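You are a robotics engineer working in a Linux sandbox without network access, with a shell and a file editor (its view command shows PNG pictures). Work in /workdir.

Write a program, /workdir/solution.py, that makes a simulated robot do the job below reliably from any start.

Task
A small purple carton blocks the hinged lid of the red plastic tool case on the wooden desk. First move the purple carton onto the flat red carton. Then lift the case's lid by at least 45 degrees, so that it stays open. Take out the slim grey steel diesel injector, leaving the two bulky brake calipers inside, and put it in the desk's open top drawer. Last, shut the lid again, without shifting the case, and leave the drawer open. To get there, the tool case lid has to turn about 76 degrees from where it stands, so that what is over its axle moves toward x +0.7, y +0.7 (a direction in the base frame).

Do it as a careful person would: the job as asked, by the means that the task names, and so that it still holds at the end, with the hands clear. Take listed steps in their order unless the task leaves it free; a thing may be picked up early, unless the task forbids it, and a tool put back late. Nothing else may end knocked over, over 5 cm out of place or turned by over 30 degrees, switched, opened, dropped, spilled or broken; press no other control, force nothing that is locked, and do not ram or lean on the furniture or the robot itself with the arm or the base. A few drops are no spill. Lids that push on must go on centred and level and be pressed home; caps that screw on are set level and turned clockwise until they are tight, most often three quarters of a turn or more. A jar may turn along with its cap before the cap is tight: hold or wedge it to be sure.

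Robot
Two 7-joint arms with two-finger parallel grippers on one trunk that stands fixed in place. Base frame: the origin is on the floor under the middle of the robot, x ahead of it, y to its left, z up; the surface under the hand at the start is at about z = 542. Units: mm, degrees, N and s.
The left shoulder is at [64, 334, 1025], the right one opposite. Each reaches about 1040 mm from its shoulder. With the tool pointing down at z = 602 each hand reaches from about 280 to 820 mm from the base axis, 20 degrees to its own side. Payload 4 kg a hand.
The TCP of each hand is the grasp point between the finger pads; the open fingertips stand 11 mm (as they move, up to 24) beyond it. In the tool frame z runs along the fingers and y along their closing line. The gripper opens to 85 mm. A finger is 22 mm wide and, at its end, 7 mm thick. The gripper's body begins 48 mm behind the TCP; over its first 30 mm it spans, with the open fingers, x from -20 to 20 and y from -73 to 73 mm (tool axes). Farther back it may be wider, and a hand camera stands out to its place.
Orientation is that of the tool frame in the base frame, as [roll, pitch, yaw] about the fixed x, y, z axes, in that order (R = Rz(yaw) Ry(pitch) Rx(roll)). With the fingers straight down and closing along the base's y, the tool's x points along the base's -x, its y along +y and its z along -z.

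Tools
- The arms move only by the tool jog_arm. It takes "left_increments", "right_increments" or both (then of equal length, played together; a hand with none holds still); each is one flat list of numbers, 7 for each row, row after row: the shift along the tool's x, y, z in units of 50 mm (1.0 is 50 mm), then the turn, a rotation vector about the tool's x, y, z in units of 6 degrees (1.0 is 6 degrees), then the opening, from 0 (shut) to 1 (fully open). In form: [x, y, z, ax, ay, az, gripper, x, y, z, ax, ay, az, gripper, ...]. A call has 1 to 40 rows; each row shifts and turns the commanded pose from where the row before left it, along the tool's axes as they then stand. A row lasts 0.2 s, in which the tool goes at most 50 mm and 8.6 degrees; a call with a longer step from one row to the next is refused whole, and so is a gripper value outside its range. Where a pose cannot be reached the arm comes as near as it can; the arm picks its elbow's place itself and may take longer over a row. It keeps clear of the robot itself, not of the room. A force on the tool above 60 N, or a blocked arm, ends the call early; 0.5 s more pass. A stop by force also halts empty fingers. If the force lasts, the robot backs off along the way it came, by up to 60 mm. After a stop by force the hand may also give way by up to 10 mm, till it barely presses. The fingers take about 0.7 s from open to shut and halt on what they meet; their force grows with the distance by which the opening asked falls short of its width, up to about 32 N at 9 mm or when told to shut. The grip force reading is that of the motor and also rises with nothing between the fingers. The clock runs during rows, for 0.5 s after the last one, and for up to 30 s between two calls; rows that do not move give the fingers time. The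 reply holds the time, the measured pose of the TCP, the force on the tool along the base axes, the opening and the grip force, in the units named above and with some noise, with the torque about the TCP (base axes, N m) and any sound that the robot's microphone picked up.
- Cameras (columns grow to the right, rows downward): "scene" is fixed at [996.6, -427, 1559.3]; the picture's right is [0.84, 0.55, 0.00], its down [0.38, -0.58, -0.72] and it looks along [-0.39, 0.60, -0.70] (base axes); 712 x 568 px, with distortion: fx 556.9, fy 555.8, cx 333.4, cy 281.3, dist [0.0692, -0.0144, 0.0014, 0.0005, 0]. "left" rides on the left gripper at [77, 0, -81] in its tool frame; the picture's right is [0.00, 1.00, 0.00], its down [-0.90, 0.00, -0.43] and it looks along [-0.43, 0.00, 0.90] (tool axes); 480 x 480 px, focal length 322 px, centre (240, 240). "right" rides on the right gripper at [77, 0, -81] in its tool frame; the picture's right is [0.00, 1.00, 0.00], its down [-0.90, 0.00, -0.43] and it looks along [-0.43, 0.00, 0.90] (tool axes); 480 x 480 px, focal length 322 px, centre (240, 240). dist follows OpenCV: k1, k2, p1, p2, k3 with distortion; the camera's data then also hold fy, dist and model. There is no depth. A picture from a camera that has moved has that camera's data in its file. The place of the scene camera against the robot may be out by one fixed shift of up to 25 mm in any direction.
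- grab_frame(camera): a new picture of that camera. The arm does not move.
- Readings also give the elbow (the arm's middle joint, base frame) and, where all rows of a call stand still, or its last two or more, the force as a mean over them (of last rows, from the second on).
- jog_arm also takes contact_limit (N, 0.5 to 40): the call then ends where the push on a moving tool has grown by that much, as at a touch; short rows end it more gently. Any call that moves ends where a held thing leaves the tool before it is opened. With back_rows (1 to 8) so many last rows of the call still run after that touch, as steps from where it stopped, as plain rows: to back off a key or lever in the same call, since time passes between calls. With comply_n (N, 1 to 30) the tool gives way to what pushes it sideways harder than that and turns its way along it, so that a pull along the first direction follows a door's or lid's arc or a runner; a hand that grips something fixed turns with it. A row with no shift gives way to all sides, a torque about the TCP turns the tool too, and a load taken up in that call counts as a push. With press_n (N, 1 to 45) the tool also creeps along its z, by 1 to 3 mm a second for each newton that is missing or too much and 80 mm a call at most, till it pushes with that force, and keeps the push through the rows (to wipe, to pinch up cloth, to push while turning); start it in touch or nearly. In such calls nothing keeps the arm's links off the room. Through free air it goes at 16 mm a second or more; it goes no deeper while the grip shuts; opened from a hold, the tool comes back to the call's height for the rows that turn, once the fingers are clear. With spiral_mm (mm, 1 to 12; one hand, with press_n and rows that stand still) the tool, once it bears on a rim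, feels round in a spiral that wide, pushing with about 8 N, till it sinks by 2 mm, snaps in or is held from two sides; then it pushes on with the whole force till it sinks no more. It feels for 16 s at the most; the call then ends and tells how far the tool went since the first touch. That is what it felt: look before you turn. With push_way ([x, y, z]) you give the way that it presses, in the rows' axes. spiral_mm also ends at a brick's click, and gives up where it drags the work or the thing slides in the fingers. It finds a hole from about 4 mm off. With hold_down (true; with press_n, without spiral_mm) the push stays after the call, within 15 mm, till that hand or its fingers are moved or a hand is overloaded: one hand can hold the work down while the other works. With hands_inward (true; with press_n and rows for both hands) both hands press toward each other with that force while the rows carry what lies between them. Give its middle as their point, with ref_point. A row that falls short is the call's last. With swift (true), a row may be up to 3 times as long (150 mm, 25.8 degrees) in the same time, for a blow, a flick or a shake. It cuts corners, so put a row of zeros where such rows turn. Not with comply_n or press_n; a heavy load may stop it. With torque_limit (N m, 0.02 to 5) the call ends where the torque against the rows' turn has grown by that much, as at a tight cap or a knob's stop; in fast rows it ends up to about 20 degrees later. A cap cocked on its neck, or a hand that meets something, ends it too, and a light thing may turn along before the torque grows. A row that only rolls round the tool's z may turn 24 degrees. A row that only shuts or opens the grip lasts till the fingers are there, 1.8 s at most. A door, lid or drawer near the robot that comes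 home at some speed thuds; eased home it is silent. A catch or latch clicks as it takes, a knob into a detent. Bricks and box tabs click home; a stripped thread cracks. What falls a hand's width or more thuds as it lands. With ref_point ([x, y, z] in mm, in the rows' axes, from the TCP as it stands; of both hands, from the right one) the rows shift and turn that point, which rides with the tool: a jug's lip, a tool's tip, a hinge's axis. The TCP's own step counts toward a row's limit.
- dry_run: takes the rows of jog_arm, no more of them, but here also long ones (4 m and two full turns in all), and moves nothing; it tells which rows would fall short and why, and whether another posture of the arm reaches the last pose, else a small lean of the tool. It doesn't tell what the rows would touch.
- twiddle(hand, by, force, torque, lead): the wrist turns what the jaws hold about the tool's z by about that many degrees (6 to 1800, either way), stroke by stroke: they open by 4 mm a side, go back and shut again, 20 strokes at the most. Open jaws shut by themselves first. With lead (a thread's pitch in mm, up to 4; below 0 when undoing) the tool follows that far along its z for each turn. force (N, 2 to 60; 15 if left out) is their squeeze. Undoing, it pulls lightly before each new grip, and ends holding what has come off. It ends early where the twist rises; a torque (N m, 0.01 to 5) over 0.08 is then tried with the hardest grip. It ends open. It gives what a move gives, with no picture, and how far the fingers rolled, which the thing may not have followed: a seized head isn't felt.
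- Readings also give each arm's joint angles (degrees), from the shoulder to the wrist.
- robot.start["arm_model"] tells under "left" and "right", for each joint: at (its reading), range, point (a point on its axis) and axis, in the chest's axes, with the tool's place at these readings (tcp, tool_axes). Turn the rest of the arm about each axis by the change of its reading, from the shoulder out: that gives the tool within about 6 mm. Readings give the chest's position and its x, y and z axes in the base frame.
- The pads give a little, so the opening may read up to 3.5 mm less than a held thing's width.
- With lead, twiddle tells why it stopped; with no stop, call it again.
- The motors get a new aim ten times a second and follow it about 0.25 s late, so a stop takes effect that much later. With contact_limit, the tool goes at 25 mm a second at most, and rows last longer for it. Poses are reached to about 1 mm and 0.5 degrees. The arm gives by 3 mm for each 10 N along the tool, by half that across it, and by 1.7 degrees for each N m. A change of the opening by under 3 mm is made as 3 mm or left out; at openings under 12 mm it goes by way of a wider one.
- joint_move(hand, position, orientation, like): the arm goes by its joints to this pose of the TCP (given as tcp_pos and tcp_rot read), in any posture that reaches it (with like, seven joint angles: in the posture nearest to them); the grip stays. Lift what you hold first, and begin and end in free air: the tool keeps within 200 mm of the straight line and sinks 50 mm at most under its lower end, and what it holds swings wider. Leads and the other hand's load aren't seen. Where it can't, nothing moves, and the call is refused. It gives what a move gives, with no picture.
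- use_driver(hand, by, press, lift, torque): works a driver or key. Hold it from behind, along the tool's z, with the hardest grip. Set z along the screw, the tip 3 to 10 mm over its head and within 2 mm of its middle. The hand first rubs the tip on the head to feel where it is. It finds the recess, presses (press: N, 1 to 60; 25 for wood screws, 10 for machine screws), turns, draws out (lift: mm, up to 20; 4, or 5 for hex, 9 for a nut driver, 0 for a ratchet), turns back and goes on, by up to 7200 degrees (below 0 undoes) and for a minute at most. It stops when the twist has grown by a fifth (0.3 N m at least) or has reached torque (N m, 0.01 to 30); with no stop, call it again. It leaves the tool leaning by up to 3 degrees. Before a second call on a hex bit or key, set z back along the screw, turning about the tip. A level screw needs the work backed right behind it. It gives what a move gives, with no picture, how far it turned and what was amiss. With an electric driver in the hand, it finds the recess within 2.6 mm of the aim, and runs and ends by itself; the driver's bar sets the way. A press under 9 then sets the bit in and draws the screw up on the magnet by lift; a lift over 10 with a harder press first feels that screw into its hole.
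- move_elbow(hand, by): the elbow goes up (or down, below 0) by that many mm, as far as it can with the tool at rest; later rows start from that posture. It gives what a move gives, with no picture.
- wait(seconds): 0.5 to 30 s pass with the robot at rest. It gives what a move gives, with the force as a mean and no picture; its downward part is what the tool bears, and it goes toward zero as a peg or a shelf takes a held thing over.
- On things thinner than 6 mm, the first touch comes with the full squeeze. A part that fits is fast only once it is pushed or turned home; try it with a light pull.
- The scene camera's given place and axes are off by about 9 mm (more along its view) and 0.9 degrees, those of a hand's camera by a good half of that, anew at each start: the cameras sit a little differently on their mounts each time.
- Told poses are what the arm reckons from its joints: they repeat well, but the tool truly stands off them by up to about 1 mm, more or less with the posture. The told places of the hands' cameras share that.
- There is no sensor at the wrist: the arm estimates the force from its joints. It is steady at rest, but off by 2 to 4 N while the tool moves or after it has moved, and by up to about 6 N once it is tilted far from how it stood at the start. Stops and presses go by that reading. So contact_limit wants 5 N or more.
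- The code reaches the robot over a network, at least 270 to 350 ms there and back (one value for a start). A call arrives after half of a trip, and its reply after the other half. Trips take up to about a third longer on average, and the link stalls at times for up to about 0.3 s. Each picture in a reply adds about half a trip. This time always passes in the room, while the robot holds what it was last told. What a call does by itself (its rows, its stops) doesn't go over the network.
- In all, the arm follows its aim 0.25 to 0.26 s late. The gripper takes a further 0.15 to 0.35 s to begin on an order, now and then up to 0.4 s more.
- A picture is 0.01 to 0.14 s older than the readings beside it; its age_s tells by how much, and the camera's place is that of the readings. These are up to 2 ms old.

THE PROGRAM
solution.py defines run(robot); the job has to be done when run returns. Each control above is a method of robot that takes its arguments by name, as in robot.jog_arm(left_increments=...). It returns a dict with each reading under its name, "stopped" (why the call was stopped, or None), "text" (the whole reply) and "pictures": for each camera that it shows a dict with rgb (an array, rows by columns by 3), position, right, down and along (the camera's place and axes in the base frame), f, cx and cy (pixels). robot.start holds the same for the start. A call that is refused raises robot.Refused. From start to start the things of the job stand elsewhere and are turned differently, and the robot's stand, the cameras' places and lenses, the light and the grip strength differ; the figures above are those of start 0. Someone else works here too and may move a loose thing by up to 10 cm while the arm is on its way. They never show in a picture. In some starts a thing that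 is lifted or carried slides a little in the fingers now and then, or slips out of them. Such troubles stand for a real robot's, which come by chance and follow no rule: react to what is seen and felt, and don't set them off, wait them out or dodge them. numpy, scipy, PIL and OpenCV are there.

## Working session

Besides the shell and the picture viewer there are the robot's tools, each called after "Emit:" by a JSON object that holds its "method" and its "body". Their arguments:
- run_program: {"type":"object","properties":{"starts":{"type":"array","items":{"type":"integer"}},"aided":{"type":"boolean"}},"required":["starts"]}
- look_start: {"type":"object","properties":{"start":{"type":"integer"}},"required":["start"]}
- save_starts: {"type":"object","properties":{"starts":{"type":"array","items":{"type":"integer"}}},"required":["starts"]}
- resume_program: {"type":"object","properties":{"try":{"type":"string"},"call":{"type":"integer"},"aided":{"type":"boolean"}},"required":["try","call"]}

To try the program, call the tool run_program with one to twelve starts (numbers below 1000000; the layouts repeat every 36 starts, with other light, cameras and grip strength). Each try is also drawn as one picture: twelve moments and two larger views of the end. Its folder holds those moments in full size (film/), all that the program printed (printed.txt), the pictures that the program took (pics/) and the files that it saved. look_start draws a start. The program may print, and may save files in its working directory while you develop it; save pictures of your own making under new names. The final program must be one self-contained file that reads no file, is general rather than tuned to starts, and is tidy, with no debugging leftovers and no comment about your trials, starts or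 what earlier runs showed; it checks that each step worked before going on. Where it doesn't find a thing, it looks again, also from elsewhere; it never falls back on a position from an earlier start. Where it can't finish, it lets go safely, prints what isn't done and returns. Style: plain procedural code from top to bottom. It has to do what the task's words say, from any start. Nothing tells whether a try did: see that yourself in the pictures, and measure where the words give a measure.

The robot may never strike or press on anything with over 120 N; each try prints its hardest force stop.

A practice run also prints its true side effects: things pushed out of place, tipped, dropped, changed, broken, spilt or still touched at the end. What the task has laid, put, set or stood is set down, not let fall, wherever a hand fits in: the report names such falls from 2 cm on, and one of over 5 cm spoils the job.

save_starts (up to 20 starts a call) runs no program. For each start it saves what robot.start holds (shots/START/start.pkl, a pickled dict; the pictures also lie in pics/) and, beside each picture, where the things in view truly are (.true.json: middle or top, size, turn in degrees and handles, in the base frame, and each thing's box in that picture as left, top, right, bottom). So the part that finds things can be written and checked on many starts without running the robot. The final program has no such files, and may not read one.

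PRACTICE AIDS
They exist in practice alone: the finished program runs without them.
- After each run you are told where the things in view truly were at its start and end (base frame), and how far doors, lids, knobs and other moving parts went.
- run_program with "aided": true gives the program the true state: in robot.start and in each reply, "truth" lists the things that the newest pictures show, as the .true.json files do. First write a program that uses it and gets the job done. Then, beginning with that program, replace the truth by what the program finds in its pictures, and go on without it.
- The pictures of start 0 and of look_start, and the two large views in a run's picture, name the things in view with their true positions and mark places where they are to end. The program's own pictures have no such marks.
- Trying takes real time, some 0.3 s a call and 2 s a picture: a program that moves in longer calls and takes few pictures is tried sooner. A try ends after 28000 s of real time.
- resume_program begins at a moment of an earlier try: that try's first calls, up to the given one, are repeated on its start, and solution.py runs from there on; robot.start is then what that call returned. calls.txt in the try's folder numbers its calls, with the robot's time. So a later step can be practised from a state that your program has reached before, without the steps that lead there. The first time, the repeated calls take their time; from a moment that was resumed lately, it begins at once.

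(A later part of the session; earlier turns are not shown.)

```bash
cd /workdir && cat src/p0_head.py src/p1_motion.py
```

```text
"""Clear the tool case's lid, open it, put the injector in the drawer and shut the lid again.

Lengths are in mm and angles in degrees. A pose is a pair (position, axes as columns) in the base
frame; a box is a triple (centre, axes, half sizes).
"""
from functools import cache
from itertools import islice, product
from types import SimpleNamespace

import cv2
import numpy as np
from scipy.ndimage import map_coordinates
from scipy.optimize import minimize
from scipy.spatial.transform import Rotation

HANDS = ("right", "left")
X, Y, UP = np.eye(3)

# Robot.
UPPER_ARM, FOREARM, WRIST_TO_TCP = 420.8, 314.4, 309.5
JOINT_LOW = np.array([-168, -120, -168, 14, -168, -112, -168])
JOINT_HIGH = np.array([168, 120, 168, 141, 168, 112, 168])
SHOULDER_TORQUE = 39500.0  # N mm
ARM_WEIGHTS = np.array([22.4, 22.6, 12.2])  # N, as if they hung at the elbow, the wrist and the TCP.
MOUNT_PLAY = np.array([2.5, 2.5, 5.0, 0.3, 0.3, 0.3])  # How far a hand camera may sit off its told pose.
WIDE = 85.0
JAW_DEPTH = 25.0  # What reaches farther behind the TCP is caught by the fingers' links.

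# Desk. Its frame lies under the top's front left corner, x toward the wall and y to the left.
DESK_TOP, DESK_THICKNESS, DESK_DEPTH, DESK_WIDTH = 740.0, 25.0, 515.0, 1100.0
DRAWER_FLOOR, DRAWER_RIM, DRAWER_FRONT_TOP = 542.0, 697.0, 712.0
DRAWER_LEFT, DRAWER_RIGHT = -47.0, -423.0

# Tool case. Its frame lies in the middle of the hinge, with the desk's sense of axes.
HINGE_HEIGHT, CASE_DEPTH, CASE_HALF_WIDTH, CASE_FLOOR = 799.0, 251.0, 150.0, 745.0
CASE_CORNER, CASE_FILLET = 20.0, 7.0
LID_THICKNESS, LIP_UNDERSIDE, LIP_LENGTH = 40.0, 22.0, 14.0
LID_TOP = HINGE_HEIGHT + LID_THICKNESS
LID_OPEN = 76.0

# Loose things.
PURPLE_SIZE, RED_SIZE = np.array([80.0, 50.0, 50.0]), np.array([100.0, 100.0, 35.0])
CALIPER_PARTS = ((-73, -30, 0), (73, 30, 14)), ((-61, -42, 0), (61, 42, 24)), ((-42, -44, 0), (42, 44, 70))
INJECTOR_SIZE = np.array([80.0, 25.0, 25.0])
INJECTOR_PROFILE = (8, 13.0), (27, 11.0), (40, 6.0)  # Distance from its middle, radius.


class Unfinished(Exception):
    """A step of the job cannot be completed."""


# ---------------------------------------------------------------- geometry

def turn(axis, angle):
    return cv2.Rodrigues(axis * np.radians(angle))[0]


def turn_between(first, second):
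    """The rotation vector (radians, in the first axes) that leads to the second axes."""
    return Rotation.from_matrix(first.T @ second).as_rotvec()


def bearing(vector):
    return np.degrees(np.arctan2(vector[1], vector[0]))


def wrapped(angle, period=360.0):
    return (angle + period / 2) % period - period / 2


def tool_axes(heading, tilt):
    """Fingers tilted from straight down toward the heading, with the camera on the upper side."""
    return turn(UP, heading) @ turn(Y, -tilt) @ turn(X, 180.0)


def shifted(pose, up=0.0, back=0.0):
    """A tool pose, raised and drawn back along its fingers."""
    return pose[0] + up * UP - back * pose[1][:, 2], pose[1]


def placed(pose, points):
    return pose[0] + np.asarray(points, float) @ pose[1].T


def local(pose, points):
    return (points - pose[0]) @ pose[1]


def box_in(pose, low, high):
    low, high = np.array(low, float), np.array(high, float)
    return placed(pose, (low + high) / 2), pose[1], (high - low) / 2


def top_of(box):
    return box[0] + np.abs(box[1][2]) @ box[2] * UP


def foot_of(box):
    return 2 * box[0] - top_of(box)


def stepped(poses, step, turn_step):
    """Poses at short intervals along the straight lines through the given ones."""
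    result = [poses[0]]
    for (start, axes), (end, end_axes) in zip(poses, poses[1:]):
        rotation = np.degrees(turn_between(axes, end_axes))
        count = int(np.ceil(max(np.linalg.norm(end - start) / step, np.linalg.norm(rotation) / turn_step, 1)))
        for part in np.arange(1, count + 1) / count:
            result.append((start + part * (end - start), axes @ turn(rotation, part)))
    return result


def lid_pose(case, angle):
    return case[0], case[1] @ turn(Y, angle)


# ---------------------------------------------------------------- what is in the way

def shell_boxes(pose, rim, bottom):
    """The four walls and the bottom of one half of the case."""
    low, high, side = min(rim, bottom), max(rim, bottom), CASE_HALF_WIDTH
    plate = sorted((bottom, bottom + 5 * np.sign(rim - bottom)))
    return [box_in(pose, (-CASE_DEPTH, -side, plate[0]), (0, side, plate[1])),
            box_in(pose, (-CASE_DEPTH, -side, low), (5 - CASE_DEPTH, side, high)),
            box_in(pose, (-6, -side, low), (0, side, high)),
            box_in(pose, (-CASE_DEPTH, -side, low), (0, 5 - side, high)),
            box_in(pose, (-CASE_DEPTH, side - 5, low), (0, side, high))]


def handle_box(case):
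    return box_in(case, (-CASE_DEPTH - 47, -68, -22), (-CASE_DEPTH, 68, -7))


def obstacles(job, without=()):
    """Boxes to keep out of, as stacked arrays; the parts named in `without` are left out."""
    desk, front, lid = job.desk, -job.drawer_out, lid_pose(job.case, job.lid)
    parts = {
        "desk": [box_in(desk, (0, -DESK_WIDTH, DRAWER_RIM), (DESK_DEPTH, 0, DESK_TOP))],
        "wall": [box_in(desk, (DESK_DEPTH - 20, -2000, 0), (900, 2000, 2500))],
        "shelves": [box_in(desk, (55, 50, 0), (DESK_DEPTH, 1500, 2500))],
        "post": [box_in(desk, (-1100, -720, 0), (-625, -385, 2500))],
        "bottles": [box_in(desk, (20, -DESK_WIDTH, DESK_TOP), (DESK_DEPTH, -690, 1025))],
        "drawer": [box_in(desk, (front - 24, DRAWER_RIGHT - 30, 500), (front, DRAWER_LEFT + 30, DRAWER_FRONT_TOP)),
                   box_in(desk, (front, DRAWER_LEFT, 500), (200, DRAWER_LEFT + 20, DRAWER_RIM)),
                   box_in(desk, (front, DRAWER_RIGHT - 20, 500), (200, DRAWER_RIGHT, DRAWER_RIM))],
        "case": shell_boxes(job.case, 1, DESK_TOP - HINGE_HEIGHT) + [handle_box(job.case)],
        "lid": shell_boxes(lid, 1, LID_THICKNESS)
               + [box_in(lid, (-CASE_DEPTH - LIP_LENGTH, -45, LIP_UNDERSIDE), (-CASE_DEPTH, 45, LIP_UNDERSIDE + 6))],
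        "calipers": job.calipers,
        "purple": [job.purple] if job.purple else [],
        "red": [job.red] if job.red else [],
    }
    boxes = [box for name, part in parts.items() if name not in without for box in part]
    return tuple(np.array(column) for column in zip(*boxes))


def clearance(centres, radii, boxes):
    """The smallest gap between any of the balls and any of the boxes."""
    middles, axes, halves = boxes
    outside = np.abs((centres - middles[:, None]) @ axes) - halves[:, None]
    return (np.linalg.norm(np.maximum(outside, 0), axis=2) - radii).min()


def fingertip_reach(opening):
    """How far the fingertips stand beyond the TCP."""
    return 24.0 - 13.0 * (opening / WIDE) ** 2.5


@cache
def hand_balls(opening):
    """Centres (tool frame) and radii of balls that cover the gripper and its camera."""
    tip, pad, spread = fingertip_reach(opening), opening / 2, opening / WIDE
    knuckle, crank = np.array([7, pad + 23, tip - 50, 9]), np.array([4, 52 + 7 * spread, -63 - 24 * spread, 14])
    finger = [(7.5, pad + 3.5, tip - 3.5, 3.6), (7, pad + 4.5, tip - 13, 5), (7, pad + 7, tip - 25, 7),
              (6, pad + 12, tip - 37, 9), (13, pad + 7, tip - 45, 8), (11, pad * 0.6 + 10, tip - 62, 10),
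              knuckle, (knuckle + crank) / 2, crank, (0, 18, -68, 22)]
    balls = [np.multiply(ball, (x, y, 1, 1)) for ball, x, y in product(finger, (-1, 1), (-1, 1))]
    balls += [(0, 0, -112, 42), (0, 0, -165, 46), (77, 0, -95, 34), (55, 28, -150, 28), (55, -28, -150, 28)]
    return np.array(balls)[:, :3], np.array(balls)[:, 3]


# ---------------------------------------------------------------- arm model and planning

def arm_state(job, hand, joints):
    """The tool's pose, and the joints' points and axes, at these joint angles."""
    model = job.arms[hand]
    offset, rotation = job.chest
    points, axes = [], []
    for point, axis, angle in zip(model["point"], model["axis"], joints - model["at"]):
        points.append(offset + rotation @ point)
        axes.append(rotation @ axis)
        step = turn(axis, angle)
        offset, rotation = offset + rotation @ (point - step @ point), rotation @ step
    return (offset + rotation @ model["tcp"], rotation @ model["tool_axes"].T), np.array(points), np.array(axes)


def shoulder(job, hand):
    return placed(job.chest, job.arms[hand]["point"][1])


def solve(job, hand, joints, pose):
    """The nearest joint angles that reach the pose, or None if they lie out of range."""
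    for _ in range(12):
        (position, axes), points, joint_axes = arm_state(job, hand, joints)
        error = np.r_[pose[0] - position, 300 * axes @ turn_between(axes, pose[1])]
        if np.linalg.norm(error) < 1.0:
            return joints if np.all((JOINT_LOW < joints) & (joints < JOINT_HIGH)) else None
        jacobian = np.vstack([np.cross(joint_axes, position - points).T, 300 * joint_axes.T])
        joints = joints + np.degrees(jacobian.T @ np.linalg.solve(jacobian @ jacobian.T + 100 * np.eye(6), error))
    return None


def twist_bend_twist(rotation):
    """Both sets of angles about z, y and z again that make up a rotation."""
    first = bearing(rotation[:, 2])
    bend = np.degrees(np.arccos(np.clip(rotation[2, 2], -1, 1)))
    last = bearing((turn(Y, -bend) @ turn(UP, -first) @ rotation)[:, 0])
    return (first, bend, last), (wrapped(first + 180), -bend, wrapped(last + 180))


def mirrored(hand, angles):
    """Joint readings from angles counted about the axes of an arm that points straight up."""
    return np.array(angles) * ([1, 1, -1, 1, -1, 1, -1] if hand == "right" else [-1, 1, 1, 1, 1, 1, 1])


def posture(job, hand, pose, swivel):
    """Joint angles for a pose, with the elbow swung this far from straight up, or None."""
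    to_wrist = shifted(pose, back=WRIST_TO_TCP)[0] - shoulder(job, hand)
    span = np.linalg.norm(to_wrist)
    if not UPPER_ARM - FOREARM < span < UPPER_ARM + FOREARM:
        return None
    elbow = np.degrees(np.arccos((span ** 2 - UPPER_ARM ** 2 - FOREARM ** 2) / (2 * UPPER_ARM * FOREARM)))
    lean = np.degrees(np.arccos(to_wrist[2] / span) - np.arcsin(FOREARM * np.sin(np.radians(elbow)) / span))
    upper = turn(to_wrist / span, swivel) @ turn(UP, bearing(to_wrist)) @ turn(Y, lean)
    wrist = (upper @ turn(Y, elbow)).T @ pose[1] @ turn(UP, 180.0)
    angles = [*min(twist_bend_twist(upper), key=lambda three: abs(three[0]) / 2 + abs(three[2])), elbow,
              *min(twist_bend_twist(wrist), key=lambda three: abs(three[0]) + abs(three[2]) / 2)]
    return solve(job, hand, mirrored(hand, angles), pose)


def arm_clearance(job, hand, joints, opening, boxes):
    pose, points, _ = arm_state(job, hand, joints)
    centres, radii = hand_balls(opening)
    links = np.vstack([np.linspace(points[a], points[b], count) for a, b, count in ((1, 3, 9), (3, 5, 7), (5, 6, 3))])
    return clearance(np.vstack([placed(pose, centres), links]), np.r_[radii, [58] * 16, [46] * 3], boxes)


def lifting_force(job, hand, joints):
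    """What the shoulder can lift at the tool besides the arm's own weight."""
    pose, points, axes = arm_state(job, hand, joints)
    levers = np.abs(np.cross([points[3], points[5], pose[0]] - points[1], UP) @ axes[1])
    return (SHOULDER_TORQUE - ARM_WEIGHTS @ levers) / max(levers[2], 1.0)


def rest_posture(job, hand):
    """Folded up high over its own shoulder, out of the other arm's way and clear of the shelves."""
    ahead, boxes = bearing(job.case[0] - shoulder(job, hand)), obstacles(job)
    postures = [mirrored(hand, [ahead - aside, -22.0, 0, 75, 0, 100, 0]) for aside in (0, 10, 20, 30)]
    return max(postures, key=lambda joints: min(arm_clearance(job, hand, joints, WIDE, boxes), 60.0))


def rehearse(job, plan, boxes):
    """Follow a plan in the model. The last joint angles, or None if the arm would fall short, whip round or hit."""
    joints = plan.first
    for pose in stepped(plan.poses, 20.0, 8.0):
        before, joints = joints, solve(job, plan.hand, joints, pose)
        if joints is None or np.abs(joints - before).max() > 16.0:
            return None
        if arm_clearance(job, plan.hand, joints, plan.opening, boxes) < 1.0:
            return None
    return joints


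def route_to(job, hand, goal):
    """Postures that lead through free air to the goal posture, or None."""
    boxes, start, rest = obstacles(job), joints_now(job, hand), rest_posture(job, hand)
    opening = job.opening[hand]
    margin = min(25.0, *(arm_clearance(job, hand, joints, opening, boxes) - 2 for joints in (start, goal)))
    detours = [[], [(start + goal + rest) / 3], [(start + rest) / 2, (goal + rest) / 2], [rest]]
    for size, joint, sign in product((15, 35), np.eye(7)[[0, 1, 3, 5]], (-1, 1)):
        detours += [[stop + sign * size * joint for stop in detour] for detour in detours[1:3]]
    for detour in detours:
        stops = detour + [goal]
        way = np.vstack([np.linspace(a, b, 2 + int(np.abs(b - a).max() / 3)) for a, b in zip([start] + stops, stops)])
        if all(arm_clearance(job, hand, joints, opening, boxes) >= margin for joints in way):
            return stops
    return None


def option(cost, hand, poses, opening=WIDE, **details):
    return SimpleNamespace(cost=cost, hand=hand, poses=poses, opening=opening, **details)


def workable(job, options, without=(), joints=None, lift=0.0):
    """Yield the options that the arm can follow, the easiest, roomiest and least tried first.

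    They are followed from the given joint angles, or else from a posture chosen for their first pose,
    in which the arm can lift with at least the force `lift`.
    """
    boxes, ranked = obstacles(job, without), []
    for plan in options:
        wrists = np.array([shifted(pose, back=WRIST_TO_TCP)[0] for pose in plan.poses])
        span = np.linalg.norm(wrists - shoulder(job, plan.hand), axis=1).max()
        if span > UPPER_ARM + FOREARM - 4:
            continue
        centres, radii = hand_balls(plan.opening)
        gap = min(clearance(placed(pose, centres), radii, boxes) for pose in plan.poses)
        if gap >= 1.0:
            repeats = sum(np.linalg.norm(plan.poses[0][0] - gate) < 15.0 for gate in job.failed)
            ranked.append((plan.cost + max(span - 690, 0) / 2 + 3 * max(12 - gap, 0) + 15 * repeats, plan))
    ranked = [plan for _, plan in sorted(ranked, key=lambda entry: entry[0])[:200]]
    for swivels, plan in product([(0, 30, -30), (60, -60, 90, -90)] if joints is None else [(None,)], ranked):
        for swivel in swivels:
            plan.first = joints if swivel is None else posture(job, plan.hand, plan.poses[0], swivel)
            if plan.first is None or lifting_force(job, plan.hand, plan.first) < lift:
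                continue
            plan.last = rehearse(job, plan, boxes)
            if plan.last is not None and (swivel is None or route_to(job, plan.hand, plan.first)):
                yield plan
                break


def best(job, options, without=(), joints=None, lift=0.0):
    return next(workable(job, options, without, joints, lift), None)


# ---------------------------------------------------------------- moving

def joints_now(job, hand):
    return np.array(job.now[hand + "_joint angles"], float)


def pose_now(job, hand):
    axes = Rotation.from_euler("xyz", job.now[hand + "_tcp_rot"], degrees=True).as_matrix()
    return np.array(job.now[hand + "_tcp_pos"], float), axes


def send_rows(job, hand, rows, **limits):
    """Play rows of six numbers with the hand's present opening. True if they were cut short."""
    for first in range(0, len(rows), 40):
        flat = [float(number) for row in rows[first:first + 40] for number in (*row, job.opening[hand] / WIDE)]
        job.now = job.robot.jog_arm(**{hand + "_increments": flat}, **limits)
        if job.now["stopped"] or "out of reach" in job.now["text"]:
            return True
    return False


def rows_through(poses, step):
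    way = stepped(poses, step, 7.0)
    return [np.r_[local(a, b[0]) / 50, np.degrees(turn_between(a[1], b[1])) / 6] for a, b in zip(way, way[1:])]


def move(job, hand, poses, step=35.0, **limits):
    """Go in straight lines through the poses, `step` mm a row. True if the move was cut short.

    A hand that is held back has its aim taken back too, so that it doesn't go on pushing.
    """
    if send_rows(job, hand, rows_through([pose_now(job, hand), *poses], step), **limits):
        return True
    lag = np.linalg.norm(pose_now(job, hand)[0] - poses[-1][0])
    if 10.0 < lag < 40.0:
        send_rows(job, hand, rows_through([poses[-1], pose_now(job, hand)], 10.0))
    return lag > 10.0


def feel(job, hand, pose, force=6.0):
    """Creep toward a pose. True if something was touched on the way."""
    return move(job, hand, [pose], step=1.5, contact_limit=force)


def set_grip(job, hand, opening):
    if opening != job.opening[hand]:
        job.opening[hand] = opening
        send_rows(job, hand, np.zeros((2, 6)))


def travel(job, hand, goal):
    """Take the empty hand to a posture by its joints."""
    stops = route_to(job, hand, goal)
    if stops is None:
        raise Unfinished(f"the {hand} arm has no free way")
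    for stop in stops:
        start = joints_now(job, hand)
        if np.abs(stop - start).max() < 1.0:
            continue
        for joints in np.linspace(start, stop, 2 + int(np.abs(stop - start)[:6].max() / 60))[1:]:
            position, axes = arm_state(job, hand, joints)[0]
            job.now = job.robot.joint_move(
                hand=hand, position=position.tolist(), like=joints.tolist(),
                orientation=Rotation.from_matrix(axes).as_euler("xyz", degrees=True).tolist())
            if job.now["stopped"]:
                raise Unfinished(f"the {hand} arm was stopped on its way")


def rest(job, hand):
    if hand not in job.resting:
        travel(job, hand, rest_posture(job, hand))
        job.resting.add(hand)


def begin(job, plan):
    """Put the other arm away and bring the plan's hand to its first pose."""
    for hand in HANDS:
        if hand != plan.hand:
            rest(job, hand)
    job.resting.discard(plan.hand)
    try:
        travel(job, plan.hand, plan.first)
    except (Unfinished, job.robot.Refused):
        job.failed.append(plan.poses[0][0])
        raise
    set_grip(job, plan.hand, plan.opening)


def change_cost(job, hand):
    """What speaks against calling a resting arm to work."""
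    return (10.0 if hand in job.resting else 0.0) + (0.0 if hand in job.mounts else 10.0)


def look_at(job, target, distance, slant=20.0, aside=0.0):
    """Take a hand picture of a point, from about this distance, slant and angle off the desk's front."""
    hands, options = job.mounts or HANDS, []
    for hand, off, view, scale in product(hands, range(-80, 61, 20), range(-10, 71, 10), (1.0, 1.25, 1.5)):
        axes = tool_axes(bearing(job.desk[1][:, 0]) + off, view + 17.0)
        position = target - axes @ ([76.0, 0.0, -81.0] + scale * distance * turn(Y, -17.0)[:, 2])
        cost = change_cost(job, hand) + abs(off - aside) / 3 + abs(view - slant) + 60 * (scale - 1)
        options.append(option(cost, hand, [(position, axes), shifted((position, axes), up=-25.0, back=-10.0)]))
    plan = best(job, options)
    if plan is None:
        raise Unfinished("no hand camera can be brought into place")
    begin(job, plan)
    return picture(job, plan.hand)
```

```bash
cd /workdir && head -c 29000 src/p3_task.py
```

```text
# ---------------------------------------------------------------- looking for things

def calibrate(job, hand):
    """Learn how the hand's camera sits, and the case's exact place, from three rolled views of it."""
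    middle = placed(job.case, (-CASE_DEPTH / 2, 0, 20 + job.lid))
    for distance in (300.0, 380.0):
        options = []
        for off, tilt, farther in product(range(-75, 31, 15), (30, 40, 50, 60), (0.0, 50.0)):
            axes = tool_axes(bearing(job.case[1][:, 0]) + off, tilt)
            position = middle - (distance + farther + job.lid) * axes[:, 2]
            poses = [(position, axes @ turn(UP, roll)) for roll in (-80.0, 0.0, 80.0)]
            options.append(option(abs(off) / 5 + abs(tilt - 40) + farther / 3, hand, poses))
        plan = best(job, options)
        if plan is None:
            continue
        begin(job, plan)
        views = [picture(job, hand)]
        for pose in plan.poses[1:]:
            move(job, hand, [pose])
            views.append(picture(job, hand))
        if fit_mount(job, hand, views):
            return
    raise Unfinished("the tool case cannot be measured")


def survey(job):
    """Find the desk, its drawer and the case from where the hands are, then measure them from nearer by."""
    poses = {hand: pose_now(job, hand) for hand in HANDS}
    for axis, angle in ((Y, 0.0), (Y, -20.0), (X, -20.0), (X, 20.0), (Y, 15.0)):
        for hand, (position, axes) in poses.items() if angle else ():
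            move(job, hand, [(position, turn(axis, angle) @ axes)])
        views = [picture(job, hand) for hand in HANDS]
        job.desk = see_desk(job, views)
        job.drawer_out = job.desk and see_drawer(job, views)
        job.case = job.drawer_out and see_case(job, views)
        if job.case:
            break
        job.desk = None
    else:
        raise Unfinished("the desk with its open drawer and the tool case cannot be found")
    calibrate(job, HANDS[0])
    view = look_at(job, placed(job.desk, (30, -150, DESK_TOP)), 500.0, slant=10.0)
    job.desk = see_desk(job, [view]) or job.desk
    job.drawer_out = see_drawer(job, [view]) or job.drawer_out
    job.red = see_red(job, view)


def search_points(job):
    """Points to look at that cover the case and the desk's working area."""
    around = [placed(job.desk, (x, y, DESK_TOP)) for x, y in ((130, -150), (80, -450), (380, -200))]
    return [placed(job.case, (-CASE_DEPTH / 2, 0, LID_THICKNESS))] + around


def locate(job, see, name, last_seen):
    """Find a carton where it was last seen, or else anywhere on the desk, and measure it in a view aimed at it."""
    targets = [(last_seen[0], 300.0)] if last_seen else []
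    for target, distance in targets + [(point, 420.0) for point in search_points(job)]:
        found = see(job, look_at(job, target, distance))
        if found and np.linalg.norm(found[0] - target) > 100.0:
            found = see(job, look_at(job, found[0], 300.0))
        if found:
            return found
    raise Unfinished(f"the {name} cannot be found")


def measure_lid(job):
    middle = placed(job.case, (-110, 0, 110))
    for aside in (-30.0, 20.0):
        angle = see_lid(job, look_at(job, middle, 480.0, slant=50.0, aside=aside))
        if angle is not None:
            job.lid = angle
            return
    raise Unfinished("the lid cannot be made out")


# ---------------------------------------------------------------- handling loose things

def holds(job, hand):
    return job.now[hand + "_opening"] > job.opening[hand] + 2.0 and job.now[hand + "_finger_force"] > 3.0


def carried(grasp, foot, spot, swing):
    """The tool's pose that brings a held thing's foot onto the spot, swung about the vertical."""
    return spot + turn(UP, swing) @ (grasp[0] - foot), turn(UP, swing) @ grasp[1]


def swing_between(box, other):
    period = 180.0 if box[2][0] > box[2][1] else 90.0
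    return wrapped(bearing(other[1][:, 0]) - bearing(box[1][:, 0]), period)


def same_place(box, other):
    return other is not None and np.linalg.norm(box[0] - other[0]) < 8.0 and abs(swing_between(box, other)) < 12.0


def set_down(job, hand, opening):
    """Lower what is held until a second touch confirms that it stands, then open the fingers."""
    for _ in range(8):
        pose = pose_now(job, hand)
        if not holds(job, hand):
            break
        if feel(job, hand, shifted(pose, -55.0)) and pose[0][2] - pose_now(job, hand)[0][2] < 3.0:
            break
    set_grip(job, hand, opening)


def pick(job, plan, box, see, attempt):
    """Close in on a thing, checking that it stays put, then grip and lift it. True if it is held.

    Close views can be too dark to tell, so every third attempt goes by touch and the width in the jaws alone.
    """
    def check(near):
        return near if attempt % 3 == 2 else see(job, picture(job, hand), near)

    hand, (gate, hover, grasp, lifted) = plan.hand, plan.poses
    if hand not in job.mounts:
        calibrate(job, hand)
    begin(job, plan)
    move(job, hand, [hover], step=20.0)
    seen = check(box)
    if same_place(box, seen):
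        hover, grasp = (carried(pose, box[0], seen[0], swing_between(box, seen)) for pose in (hover, grasp))
        blocked = move(job, hand, [hover, grasp], step=5.0, contact_limit=8.0)
        if not blocked and same_place(seen, check(seen)):
            set_grip(job, hand, plan.grip)
            if holds(job, hand) and plan.widths[0] < job.now[hand + "_opening"] < plan.widths[1]:
                if not move(job, hand, [lifted], step=12.0) and holds(job, hand):
                    return True
            set_down(job, hand, plan.opening)
    move(job, hand, [hover, gate], step=20.0)
    job.failed.append(gate[0])
    return False


def carry(job, hand, poses):
    """Take a held thing through the poses, higher up once it hangs low in the fingers. False if it is lost."""
    sag = 0.0
    for pose in poses:
        if move(job, hand, [shifted(pose, sag)], step=25.0) and holds(job, hand):
            sag = 50.0
            move(job, hand, [shifted(pose_now(job, hand), sag), shifted(pose, sag)], step=20.0)
        if not holds(job, hand):
            return False
    return True


# ---------------------------------------------------------------- the purple carton

def carton_grasps(job):
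    """Grasps across the carton: squarely, or askew so that the jaws turn it, or else by its ends."""
    centre, axes, half = job.purple
    options = []
    for hand, side, skew, tilt in product(HANDS, range(4), (0, -10, 10, -20, 20), range(10, 71, 10)):
        width, length = 2 * half[1 - side % 2], 2 * half[side % 2]
        if width > length and skew:
            continue
        heading = bearing(axes[:, 0]) + 90 * side
        inside = min((JAW_DEPTH - 14 * np.cos(np.radians(tilt))) / np.sin(np.radians(tilt)), length / 2)
        grasp = centre + turn(UP, heading) @ (inside - length / 2, 0, half[2] - 14), tool_axes(heading + skew, tilt)
        lifted = shifted(grasp, LID_TOP + 30 - foot_of(job.purple)[2])
        cost = change_cost(job, hand) + abs(tilt - 20) / 2 + abs(skew) + 1.5 * (width - PURPLE_SIZE[1])
        options.append(option(cost, hand, [shifted(grasp, 35, 80), shifted(grasp, 18, 35), grasp, lifted],
                              widths=(width - 4, width + 4), grip=width - 4.5, skew=skew))
    return options


def carton_deliveries(job, plan, spots):
    """Ways to set the lifted carton on one of the spots; on the lid, lengthwise toward the other arm."""
    grasp, lifted = plan.poses[2:]
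    other = shoulder(job, HANDS[plan.hand == HANDS[0]])
    options = []
    for spot, swing in product(spots, range(-165, 180, 15)):
        down = carried(grasp, foot_of(job.purple), spot, swing)
        cost = abs(swing) / 10
        if spot[2] > HINGE_HEIGHT:
            length = bearing(down[1][:, 1]) + (90 if plan.grip < PURPLE_SIZE[1] else 0)
            cost += abs(wrapped(length - bearing(spot - other), 180)) + np.linalg.norm(spot - other) / 5
        poses = [lifted, shifted(down, lifted[0][2] - down[0][2]), shifted(down, 28), down,
                 shifted(down, 18, 35), shifted(down, 60, 70)]
        options.append(option(cost, plan.hand, poses, spot=spot, swing=swing))
    return options


def plan_carton(job):
    """A grasp and a way onto the red carton, or else to a place on the lid that the other arm reaches."""
    handover = [placed(job.case, (x, y, LID_THICKNESS)) for x in (-195, -150) for y in (-70, 0, 80)]
    for spots in ([top_of(job.red)], handover):
        for plan in islice(workable(job, carton_grasps(job), ("purple",)), 40):
            way = best(job, carton_deliveries(job, plan, spots), ("purple",), plan.last)
            if way:
                return plan, way
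    raise Unfinished("the cartons are out of reach")


def place_carton(job, plan, way):
    """Carry the held carton to its spot and set it down; back it goes if the red carton has been moved."""
    hand, (lifted, above, near, _, *away) = plan.hand, way.poses
    for pose in (above, near):
        if not carry(job, hand, [pose]):
            away = [shifted(pose_now(job, hand), 40, 50)]
            break
        if not red_in_place(job, picture(job, hand)):
            carry(job, hand, [above, lifted])
            away = plan.poses[1::-1]
            break
    else:
        half = job.purple[2]
        job.purple = way.spot + half[2] * UP, turn(UP, way.swing + plan.skew) @ job.purple[1], half
    set_down(job, hand, WIDE)
    move(job, hand, away, step=20.0)


def move_carton(job, tolerance=20.0):
    for attempt in range(10):
        job.red = locate(job, see_red, "flat red carton", job.red)
        job.purple = locate(job, see_purple, "purple carton", job.purple)
        if np.linalg.norm(foot_of(job.purple) - top_of(job.red)) < tolerance:
            return
        plan, way = plan_carton(job)
        if pick(job, plan, job.purple, see_purple, attempt):
            place_carton(job, plan, way)
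    raise Unfinished("the purple carton does not stay on the red carton")


def check_carton(job):
    """Put the purple carton back if it has left the red one meanwhile."""
    move_carton(job, tolerance=0.4 * RED_SIZE[0])


# ---------------------------------------------------------------- the lid

def hook_pose(job, hook, angle, gap, below=0.0):
    """The open hand, rolled on its side, with its lower fingertip at the lip of the lid at this angle.

    The tip stands `gap` off the lid's front and `below` under the lip.
    """
    part = np.clip(angle / LID_OPEN, 0, 1)
    tilt, lean = (np.interp(part, (0, 1), ends) for ends in (hook.tilts, hook.leans))
    roll = 90.0 if hook.leans[1] < 0 else -90.0
    axes = tool_axes(bearing(job.case[1][:, 0]), tilt) @ turn(UP, roll) @ turn(Y, abs(lean))
    lid = lid_pose(job.case, angle)
    corners = np.array([(x, -np.sign(axes[2, 1]) * WIDE / 2, fingertip_reach(WIDE)) for x in (-11, 11)])
    tip = max(corners @ axes.T, key=lambda corner: corner @ lid[1][:, 0])
    return placed(lid, (-CASE_DEPTH - gap, hook.along, LIP_UNDERSIDE - below)) - tip, axes


def hooks(job):
    """Ways to hold a fingertip under the lip, each with its cost and hand."""
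    for hand, low, high, lean, part, along in product(
            HANDS, (45, 55, 62), (52, 62, 70), (-50, -35, -20, -5, 10, 25), (1.0, 0.3), (0.0, 25.0)):
        cost = change_cost(job, hand) + (62 - low) / 2 + abs(high - 62) / 2 + abs(lean + 10) / 4 + along / 4 - part
        clear = LIP_LENGTH / np.tan(np.radians(low)) + 3.0
        yield cost, hand, SimpleNamespace(tilts=(low, high), leans=(part * lean, lean), along=along, clear=clear)


def plan_raising(job, gap):
    """A way to swing the lid up by its lip, in a posture with as much strength for the catch as may be."""
    options = []
    for cost, hand, hook in hooks(job):
        outside = hook_pose(job, hook, 0, 22.0, hook.clear)
        poses = [shifted(outside, 50, 20), outside, hook_pose(job, hook, 0, gap, hook.clear)]
        poses += [hook_pose(job, hook, angle, gap) for angle in np.linspace(0, LID_OPEN, 6)]
        poses.append(shifted(hook_pose(job, hook, LID_OPEN, 22.0, 25.0), 0, 50))
        options.append(option(cost, hand, poses, hook=hook))
    for lift in (21.0, 17.0, 13.0, 0.0):
        plan = best(job, options, ("lid",), lift=lift)
        if plan:
            return plan
    raise Unfinished("the lid is out of reach")


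def unlatch(job, hand, under, raised):
    """Lift the lip off its catch, gently or else with a tug. True if the hand then bears the lid alone."""
    for step in (2.0, 12.0, 30.0):
        unloaded = job.now[hand + "_force"][2]
        if not move(job, hand, [raised], step) and unloaded - job.now[hand + "_force"][2] < 12.0:
            return True
        move(job, hand, [under], step=5.0)
    return False


def swing_up(job, hand, hook, gap):
    """Lead the unlatched lid up along its arc, and back down if it is blocked. The angle at which it ends."""
    stages = np.linspace(4.0, LID_OPEN, 5)
    for start, end in zip(stages, stages[1:]):
        arc = [hook_pose(job, hook, a, np.interp(a, (40, 70), (gap, gap + 3))) for a in np.linspace(start, end, 7)[1:]]
        if move(job, hand, arc):
            move(job, hand, [hook_pose(job, hook, a, gap) for a in np.linspace(start, 0, 20)], step=10.0)
            return 0.0
    return LID_OPEN


def raise_lid(job, plan, gap):
    hand, hook = plan.hand, plan.hook
    outside, under = (hook_pose(job, hook, 0, distance, hook.clear) for distance in (22.0, gap))
    begin(job, plan)
    move(job, hand, [outside], step=15.0)
    if feel(job, hand, under):
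        gap += np.linalg.norm(under[0] - pose_now(job, hand)[0])
    freed = unlatch(job, hand, hook_pose(job, hook, 0, gap, hook.clear), hook_pose(job, hook, 4.0, gap))
    job.lid = swing_up(job, hand, hook, gap) if freed else 0.0
    away = [hook_pose(job, hook, job.lid, 22.0, 25.0), plan.poses[-1]] if job.lid else [outside, plan.poses[0]]
    move(job, hand, away, step=15.0)


def open_lid(job):
    for attempt, gap in enumerate((5.0, 3.0, 1.5)):
        if job.lid < 60.0:
            plan = plan_raising(job, gap)
            if attempt or plan.hand not in job.mounts:
                calibrate(job, plan.hand)
            raise_lid(job, plan, gap)
        measure_lid(job)
        if job.lid >= 60.0:
            return
    raise Unfinished("the lid does not stay open")


def lower_lid(job, press):
    """Draw the lid forward by a fingertip pressed on its edge, then let its lip ride down on that finger."""
    top, options = job.lid, []
    for cost, hand, hook in hooks(job):
        near = hook_pose(job, hook, top, 22.0, 14.0)
        outside = hook_pose(job, hook, 0, 22.0, hook.clear)
        poses = [shifted(near, 10, 60), near] + [hook_pose(job, hook, a, 5.0) for a in np.linspace(top + 1, 0, 6)]
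        options.append(option(cost, hand, poses + [outside, shifted(outside, 50, 20)], hook=hook))
    plan = best(job, options, ("lid",))
    if plan is None:
        raise Unfinished("the open lid is out of reach")
    hand, hook = plan.hand, plan.hook
    begin(job, plan)
    move(job, hand, [plan.poses[1]], step=20.0)
    move(job, hand, [hook_pose(job, hook, top, 10.0, 4.0), hook_pose(job, hook, top + 1, 7.0),
                     hook_pose(job, hook, top + 1, -press)], step=3.0)
    stages = np.linspace(top + 1, 6.0, 5)
    for start, end in zip(stages, stages[1:]):
        angles = np.linspace(start, end, 9)[1:]
        move(job, hand, [hook_pose(job, hook, a, np.interp(a, (42, 56), (5.0, -press))) for a in angles])
    move(job, hand, [hook_pose(job, hook, 0, 5.0, hook.clear)], step=3.0)
    move(job, hand, plan.poses[-2:], step=15.0)
    measure_lid(job)


def press_lid(job):
    """Press the lid home over its catch. True if its top then lies at the height of a shut lid."""
    spot, options = placed(job.case, (35 - CASE_DEPTH, 0, LID_THICKNESS)), []
    for hand, off, tilt in product(HANDS, range(-75, 31, 15), range(10, 61, 10)):
        axes = tool_axes(bearing(job.case[1][:, 0]) + off, tilt)
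        shut = spot - axes @ (-11, 0, fingertip_reach(0)), axes
        cost = change_cost(job, hand) + tilt / 3 + abs(off) / 20
        options.append(option(cost, hand, [shifted(shut, 60, 20), shut], 0.0))
    plan = best(job, options, ("lid",))
    if plan is None:
        raise Unfinished("the lid's top is out of reach")
    hand, (gate, shut) = plan.hand, plan.poses
    begin(job, plan)
    move(job, hand, [shifted(shut, 25)], step=15.0)
    feel(job, hand, shifted(shut, -10), 8.0)
    for force in (15.0, 25.0, 35.0, 45.0):
        if pose_now(job, hand)[0][2] > shut[0][2] + 3.0:
            send_rows(job, hand, np.zeros((6, 6)), press_n=force, push_way=(-UP @ shut[1]).tolist())
    home = pose_now(job, hand)[0][2] <= shut[0][2] + 3.0
    move(job, hand, [gate], step=15.0)
    return home


def shut_lid(job):
    measure_lid(job)
    for press in (4.0, 6.0, 8.0, 10.0):
        if job.lid > 6.0:
            lower_lid(job, press)
        if job.lid <= 6.0:
            home = press_lid(job)
            measure_lid(job)
            if home and job.lid < 1.6:
                return
    raise Unfinished("the lid does not shut")


# ---------------------------------------------------------------- the injector

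def upright(injector):
    return abs(injector[1][2, 0]) > 0.95


def injector_grasp(job, injector, grasp, opening, cost):
    """The options of both hands to take the injector in this pose."""
    poses = [shifted(grasp, 60, 70), shifted(grasp, 30, 35), grasp,
             shifted(grasp, HINGE_HEIGHT + 30 - foot_of(injector)[2])]
    for hand in HANDS:
        aside = wrapped(bearing(grasp[1][:, 0]) - bearing(grasp[0] - shoulder(job, hand)))
        yield option(cost + change_cost(job, hand) + abs(aside) / 10, hand, poses, opening, widths=(14, 33), grip=0.0)


def injector_grasps(job, injector):
    """Grasps as near as may be to the hexagon in the injector's middle; if it lies askew, the jaws turn it."""
    centre, length = injector[0], injector[1][:, 0]
    if upright(injector):
        for off, tilt, back in product(range(-180, 180, 15), range(0, 61, 10), (-5.0, 3.0, 11.0)):
            grasp = shifted((centre, tool_axes(bearing(job.case[1][:, 0]) + off, tilt)), back=back)
            yield from injector_grasp(job, injector, grasp, 55.0, abs(tilt - 15) / 2 + back / 2 + abs(wrapped(off, 60)))
        return
    for end, skew, tilt, lean in product((0, 180), range(-45, 46, 15), range(-10, 51, 10), range(-24, 25, 12)):
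        heading = bearing(length) + end + skew
        axes = tool_axes(heading, 0) @ turn(X, lean) @ turn(Y, tilt)
        tips = centre + turn(UP, heading) @ (tilt / 5, 0, 11 * abs(np.sin(np.radians(tilt))) + abs(lean) / 3 - 10)
        for along, across in product(range(-24, 25, 12), (-5, 0, 5)):
            if abs(along) + abs(skew) <= 45:
                spot = tips + along * length + across * turn(UP, heading)[:, 1]
                grasp = shifted((spot, axes), back=fingertip_reach(20.0))
                cost = abs(tilt - 15) / 2 + abs(skew) + lean ** 2 / 15 + abs(along) + 8 * abs(across)
                yield from injector_grasp(job, injector, grasp, 40.0 + 0.6 * abs(skew), cost)


def drawer_deliveries(plan, injector, room, tip):
    """Ways to set the lifted injector on a free spot, tipped toward level by this angle."""
    (grasp, lifted), (centre, axes, half) = plan.poses[2:], injector
    flatten = turn(axes[:, 1], tip * np.sign(axes[2, 0] * axes[2, 2]))
    tipped = centre + flatten @ (grasp[0] - centre), flatten @ grasp[1]
    options = []
    for (spot, free), swing in product(room, range(-165, 180, 15)):
        down = carried(tipped, foot_of((centre, flatten @ axes, half)), spot, swing)
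        above = shifted(down, lifted[0][2] - down[0][2])
        poses = [lifted, above, shifted(down, 35), down, shifted(down, 15, 25), shifted(above, 0, 25)]
        options.append(option(abs(swing) / 10 + max(75 - free, 0), plan.hand, poses, 45.0))
    return options


def plan_injector(job, injector, room):
    """A grasp and a way into the drawer. A leaning injector is brought nearly level, lest it topple."""
    slope = 0.0 if upright(injector) else np.degrees(np.arcsin(abs(injector[1][2, 0])))
    for plan in islice(workable(job, injector_grasps(job, injector)), 40):
        for tip in np.arange(0.0, max(slope - 15.0, 1.0), 12.0)[::-1]:
            way = best(job, drawer_deliveries(plan, injector, room, tip), (), plan.last)
            if way:
                return plan, way
    raise Unfinished("the injector is out of reach")


def look_in_drawer(job, aside=0.0):
    return look_at(job, placed(job.desk, (-80, -215, DRAWER_FLOOR)), 420.0, slant=10.0, aside=aside)


def look_for_injector(job, target, floor, aside):
    """Look down on a place and, if the injector seems to be there, once more from the side."""
    view = look_at(job, target, 300.0, slant=10.0)
    if floor == CASE_FLOOR:
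        job.calipers = see_calipers(job, view)
    if blobs(injector_clue(job, view, floor) > 0, 200):
        return see_injector(job, [view, look_at(job, target, 300.0, slant=30.0, aside=aside)], floor)
    return None


def find_injector(job):
    """Look for the injector in the case, in the drawer, all over the desk, and once more from other sides."""
    inside, before = (placed(job.case, (x, 0, -20)) for x in (-150, -CASE_DEPTH - 50))
    for aside in (-40.0, 40.0):
        found = look_for_injector(job, inside, CASE_FLOOR, aside)
        found = found or see_injector(job, [look_in_drawer(job, max(aside, 0.0))], DRAWER_FLOOR)
        for target in [before] + search_points(job)[1:3]:
            found = found or look_for_injector(job, target, DESK_TOP, aside)
        if found:
            return found
    return None


def move_injector(job):
    if job.clutter is None:
        job.clutter = see_clutter(job, look_in_drawer(job))
    room = drawer_room(job)
    injector, over_drawer = find_injector(job), False
    for attempt in range(10):
        if injector is None and over_drawer:
            print("The injector left the fingers in the drawer, but it does not show there.")
            return
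        if injector is None:
            raise Unfinished("the injector cannot be found")
        if floor_under(job, injector[0]) == DRAWER_FLOOR:
            return
        plan, way = plan_injector(job, injector, room)
        hand = plan.hand
        if pick(job, plan, injector, follow_injector, attempt):
            if carry(job, hand, way.poses[1:3]):
                set_down(job, hand, 45.0)
                move(job, hand, way.poses[4:], step=20.0)
            else:
                pose = pose_now(job, hand)
                move(job, hand, [shifted(pose, way.poses[0][0][2] + 20 - pose[0][2])], step=20.0)
        over_drawer = local(job.desk, pose_now(job, hand)[0])[0] < 0
        injector = over_drawer and see_injector(job, [look_in_drawer(job)], DRAWER_FLOOR) or find_injector(job)
    raise Unfinished("the injector does not stay in the fingers")


# ---------------------------------------------------------------- the job

def put_hands_away(job):
    for hand in HANDS:
        rest(job, hand)


def let_go(job):
    """Set down whatever a hand holds, and draw a hand that is down at the work clear of it."""
    for hand in HANDS:
        if holds(job, hand):
            set_down(job, hand, min(job.now[hand + "_opening"] + 20.0, WIDE))
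        pose = pose_now(job, hand)
        if hand not in job.resting and pose[0][2] < LID_TOP + CASE_DEPTH + 50:
            move(job, hand, [shifted(pose, 20, 60)], step=5.0, contact_limit=15.0)


def run(robot):
    start = robot.start
    job = SimpleNamespace(
        robot=robot, now=start, chest=(np.array(start["chest position"]), np.array(start["chest axes"]).T),
        arms={hand: {key: np.array(value) for key, value in start["arm_model"][hand].items()} for hand in HANDS},
        opening=dict.fromkeys(HANDS, WIDE), resting=set(), failed=[], mounts={}, casts={},
        desk=None, drawer_out=None, case=None, lid=0.0, purple=None, red=None, calipers=[], clutter=None)
    steps = [(survey, "finding the desk and the tool case"),
             (move_carton, "moving the purple carton onto the red one"),
             (open_lid, "opening the lid"),
             (move_injector, "putting the injector in the drawer"),
             (shut_lid, "shutting the lid"),
             (check_carton, "checking that the purple carton is still on the red one"),
             (put_hands_away, "putting the hands away")]
    setbacks = 0
    while steps and setbacks < 3:
        try:
            steps[0][0](job)
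            steps.pop(0)
        except (Unfinished, robot.Refused) as reason:
            print(f"Trouble while {steps[0][1]}: {reason}.")
            setbacks += 1
            let_go(job)
    print("Not done: " + "; ".join(name for _, name in steps) + "." if steps else "The job is done.")
```

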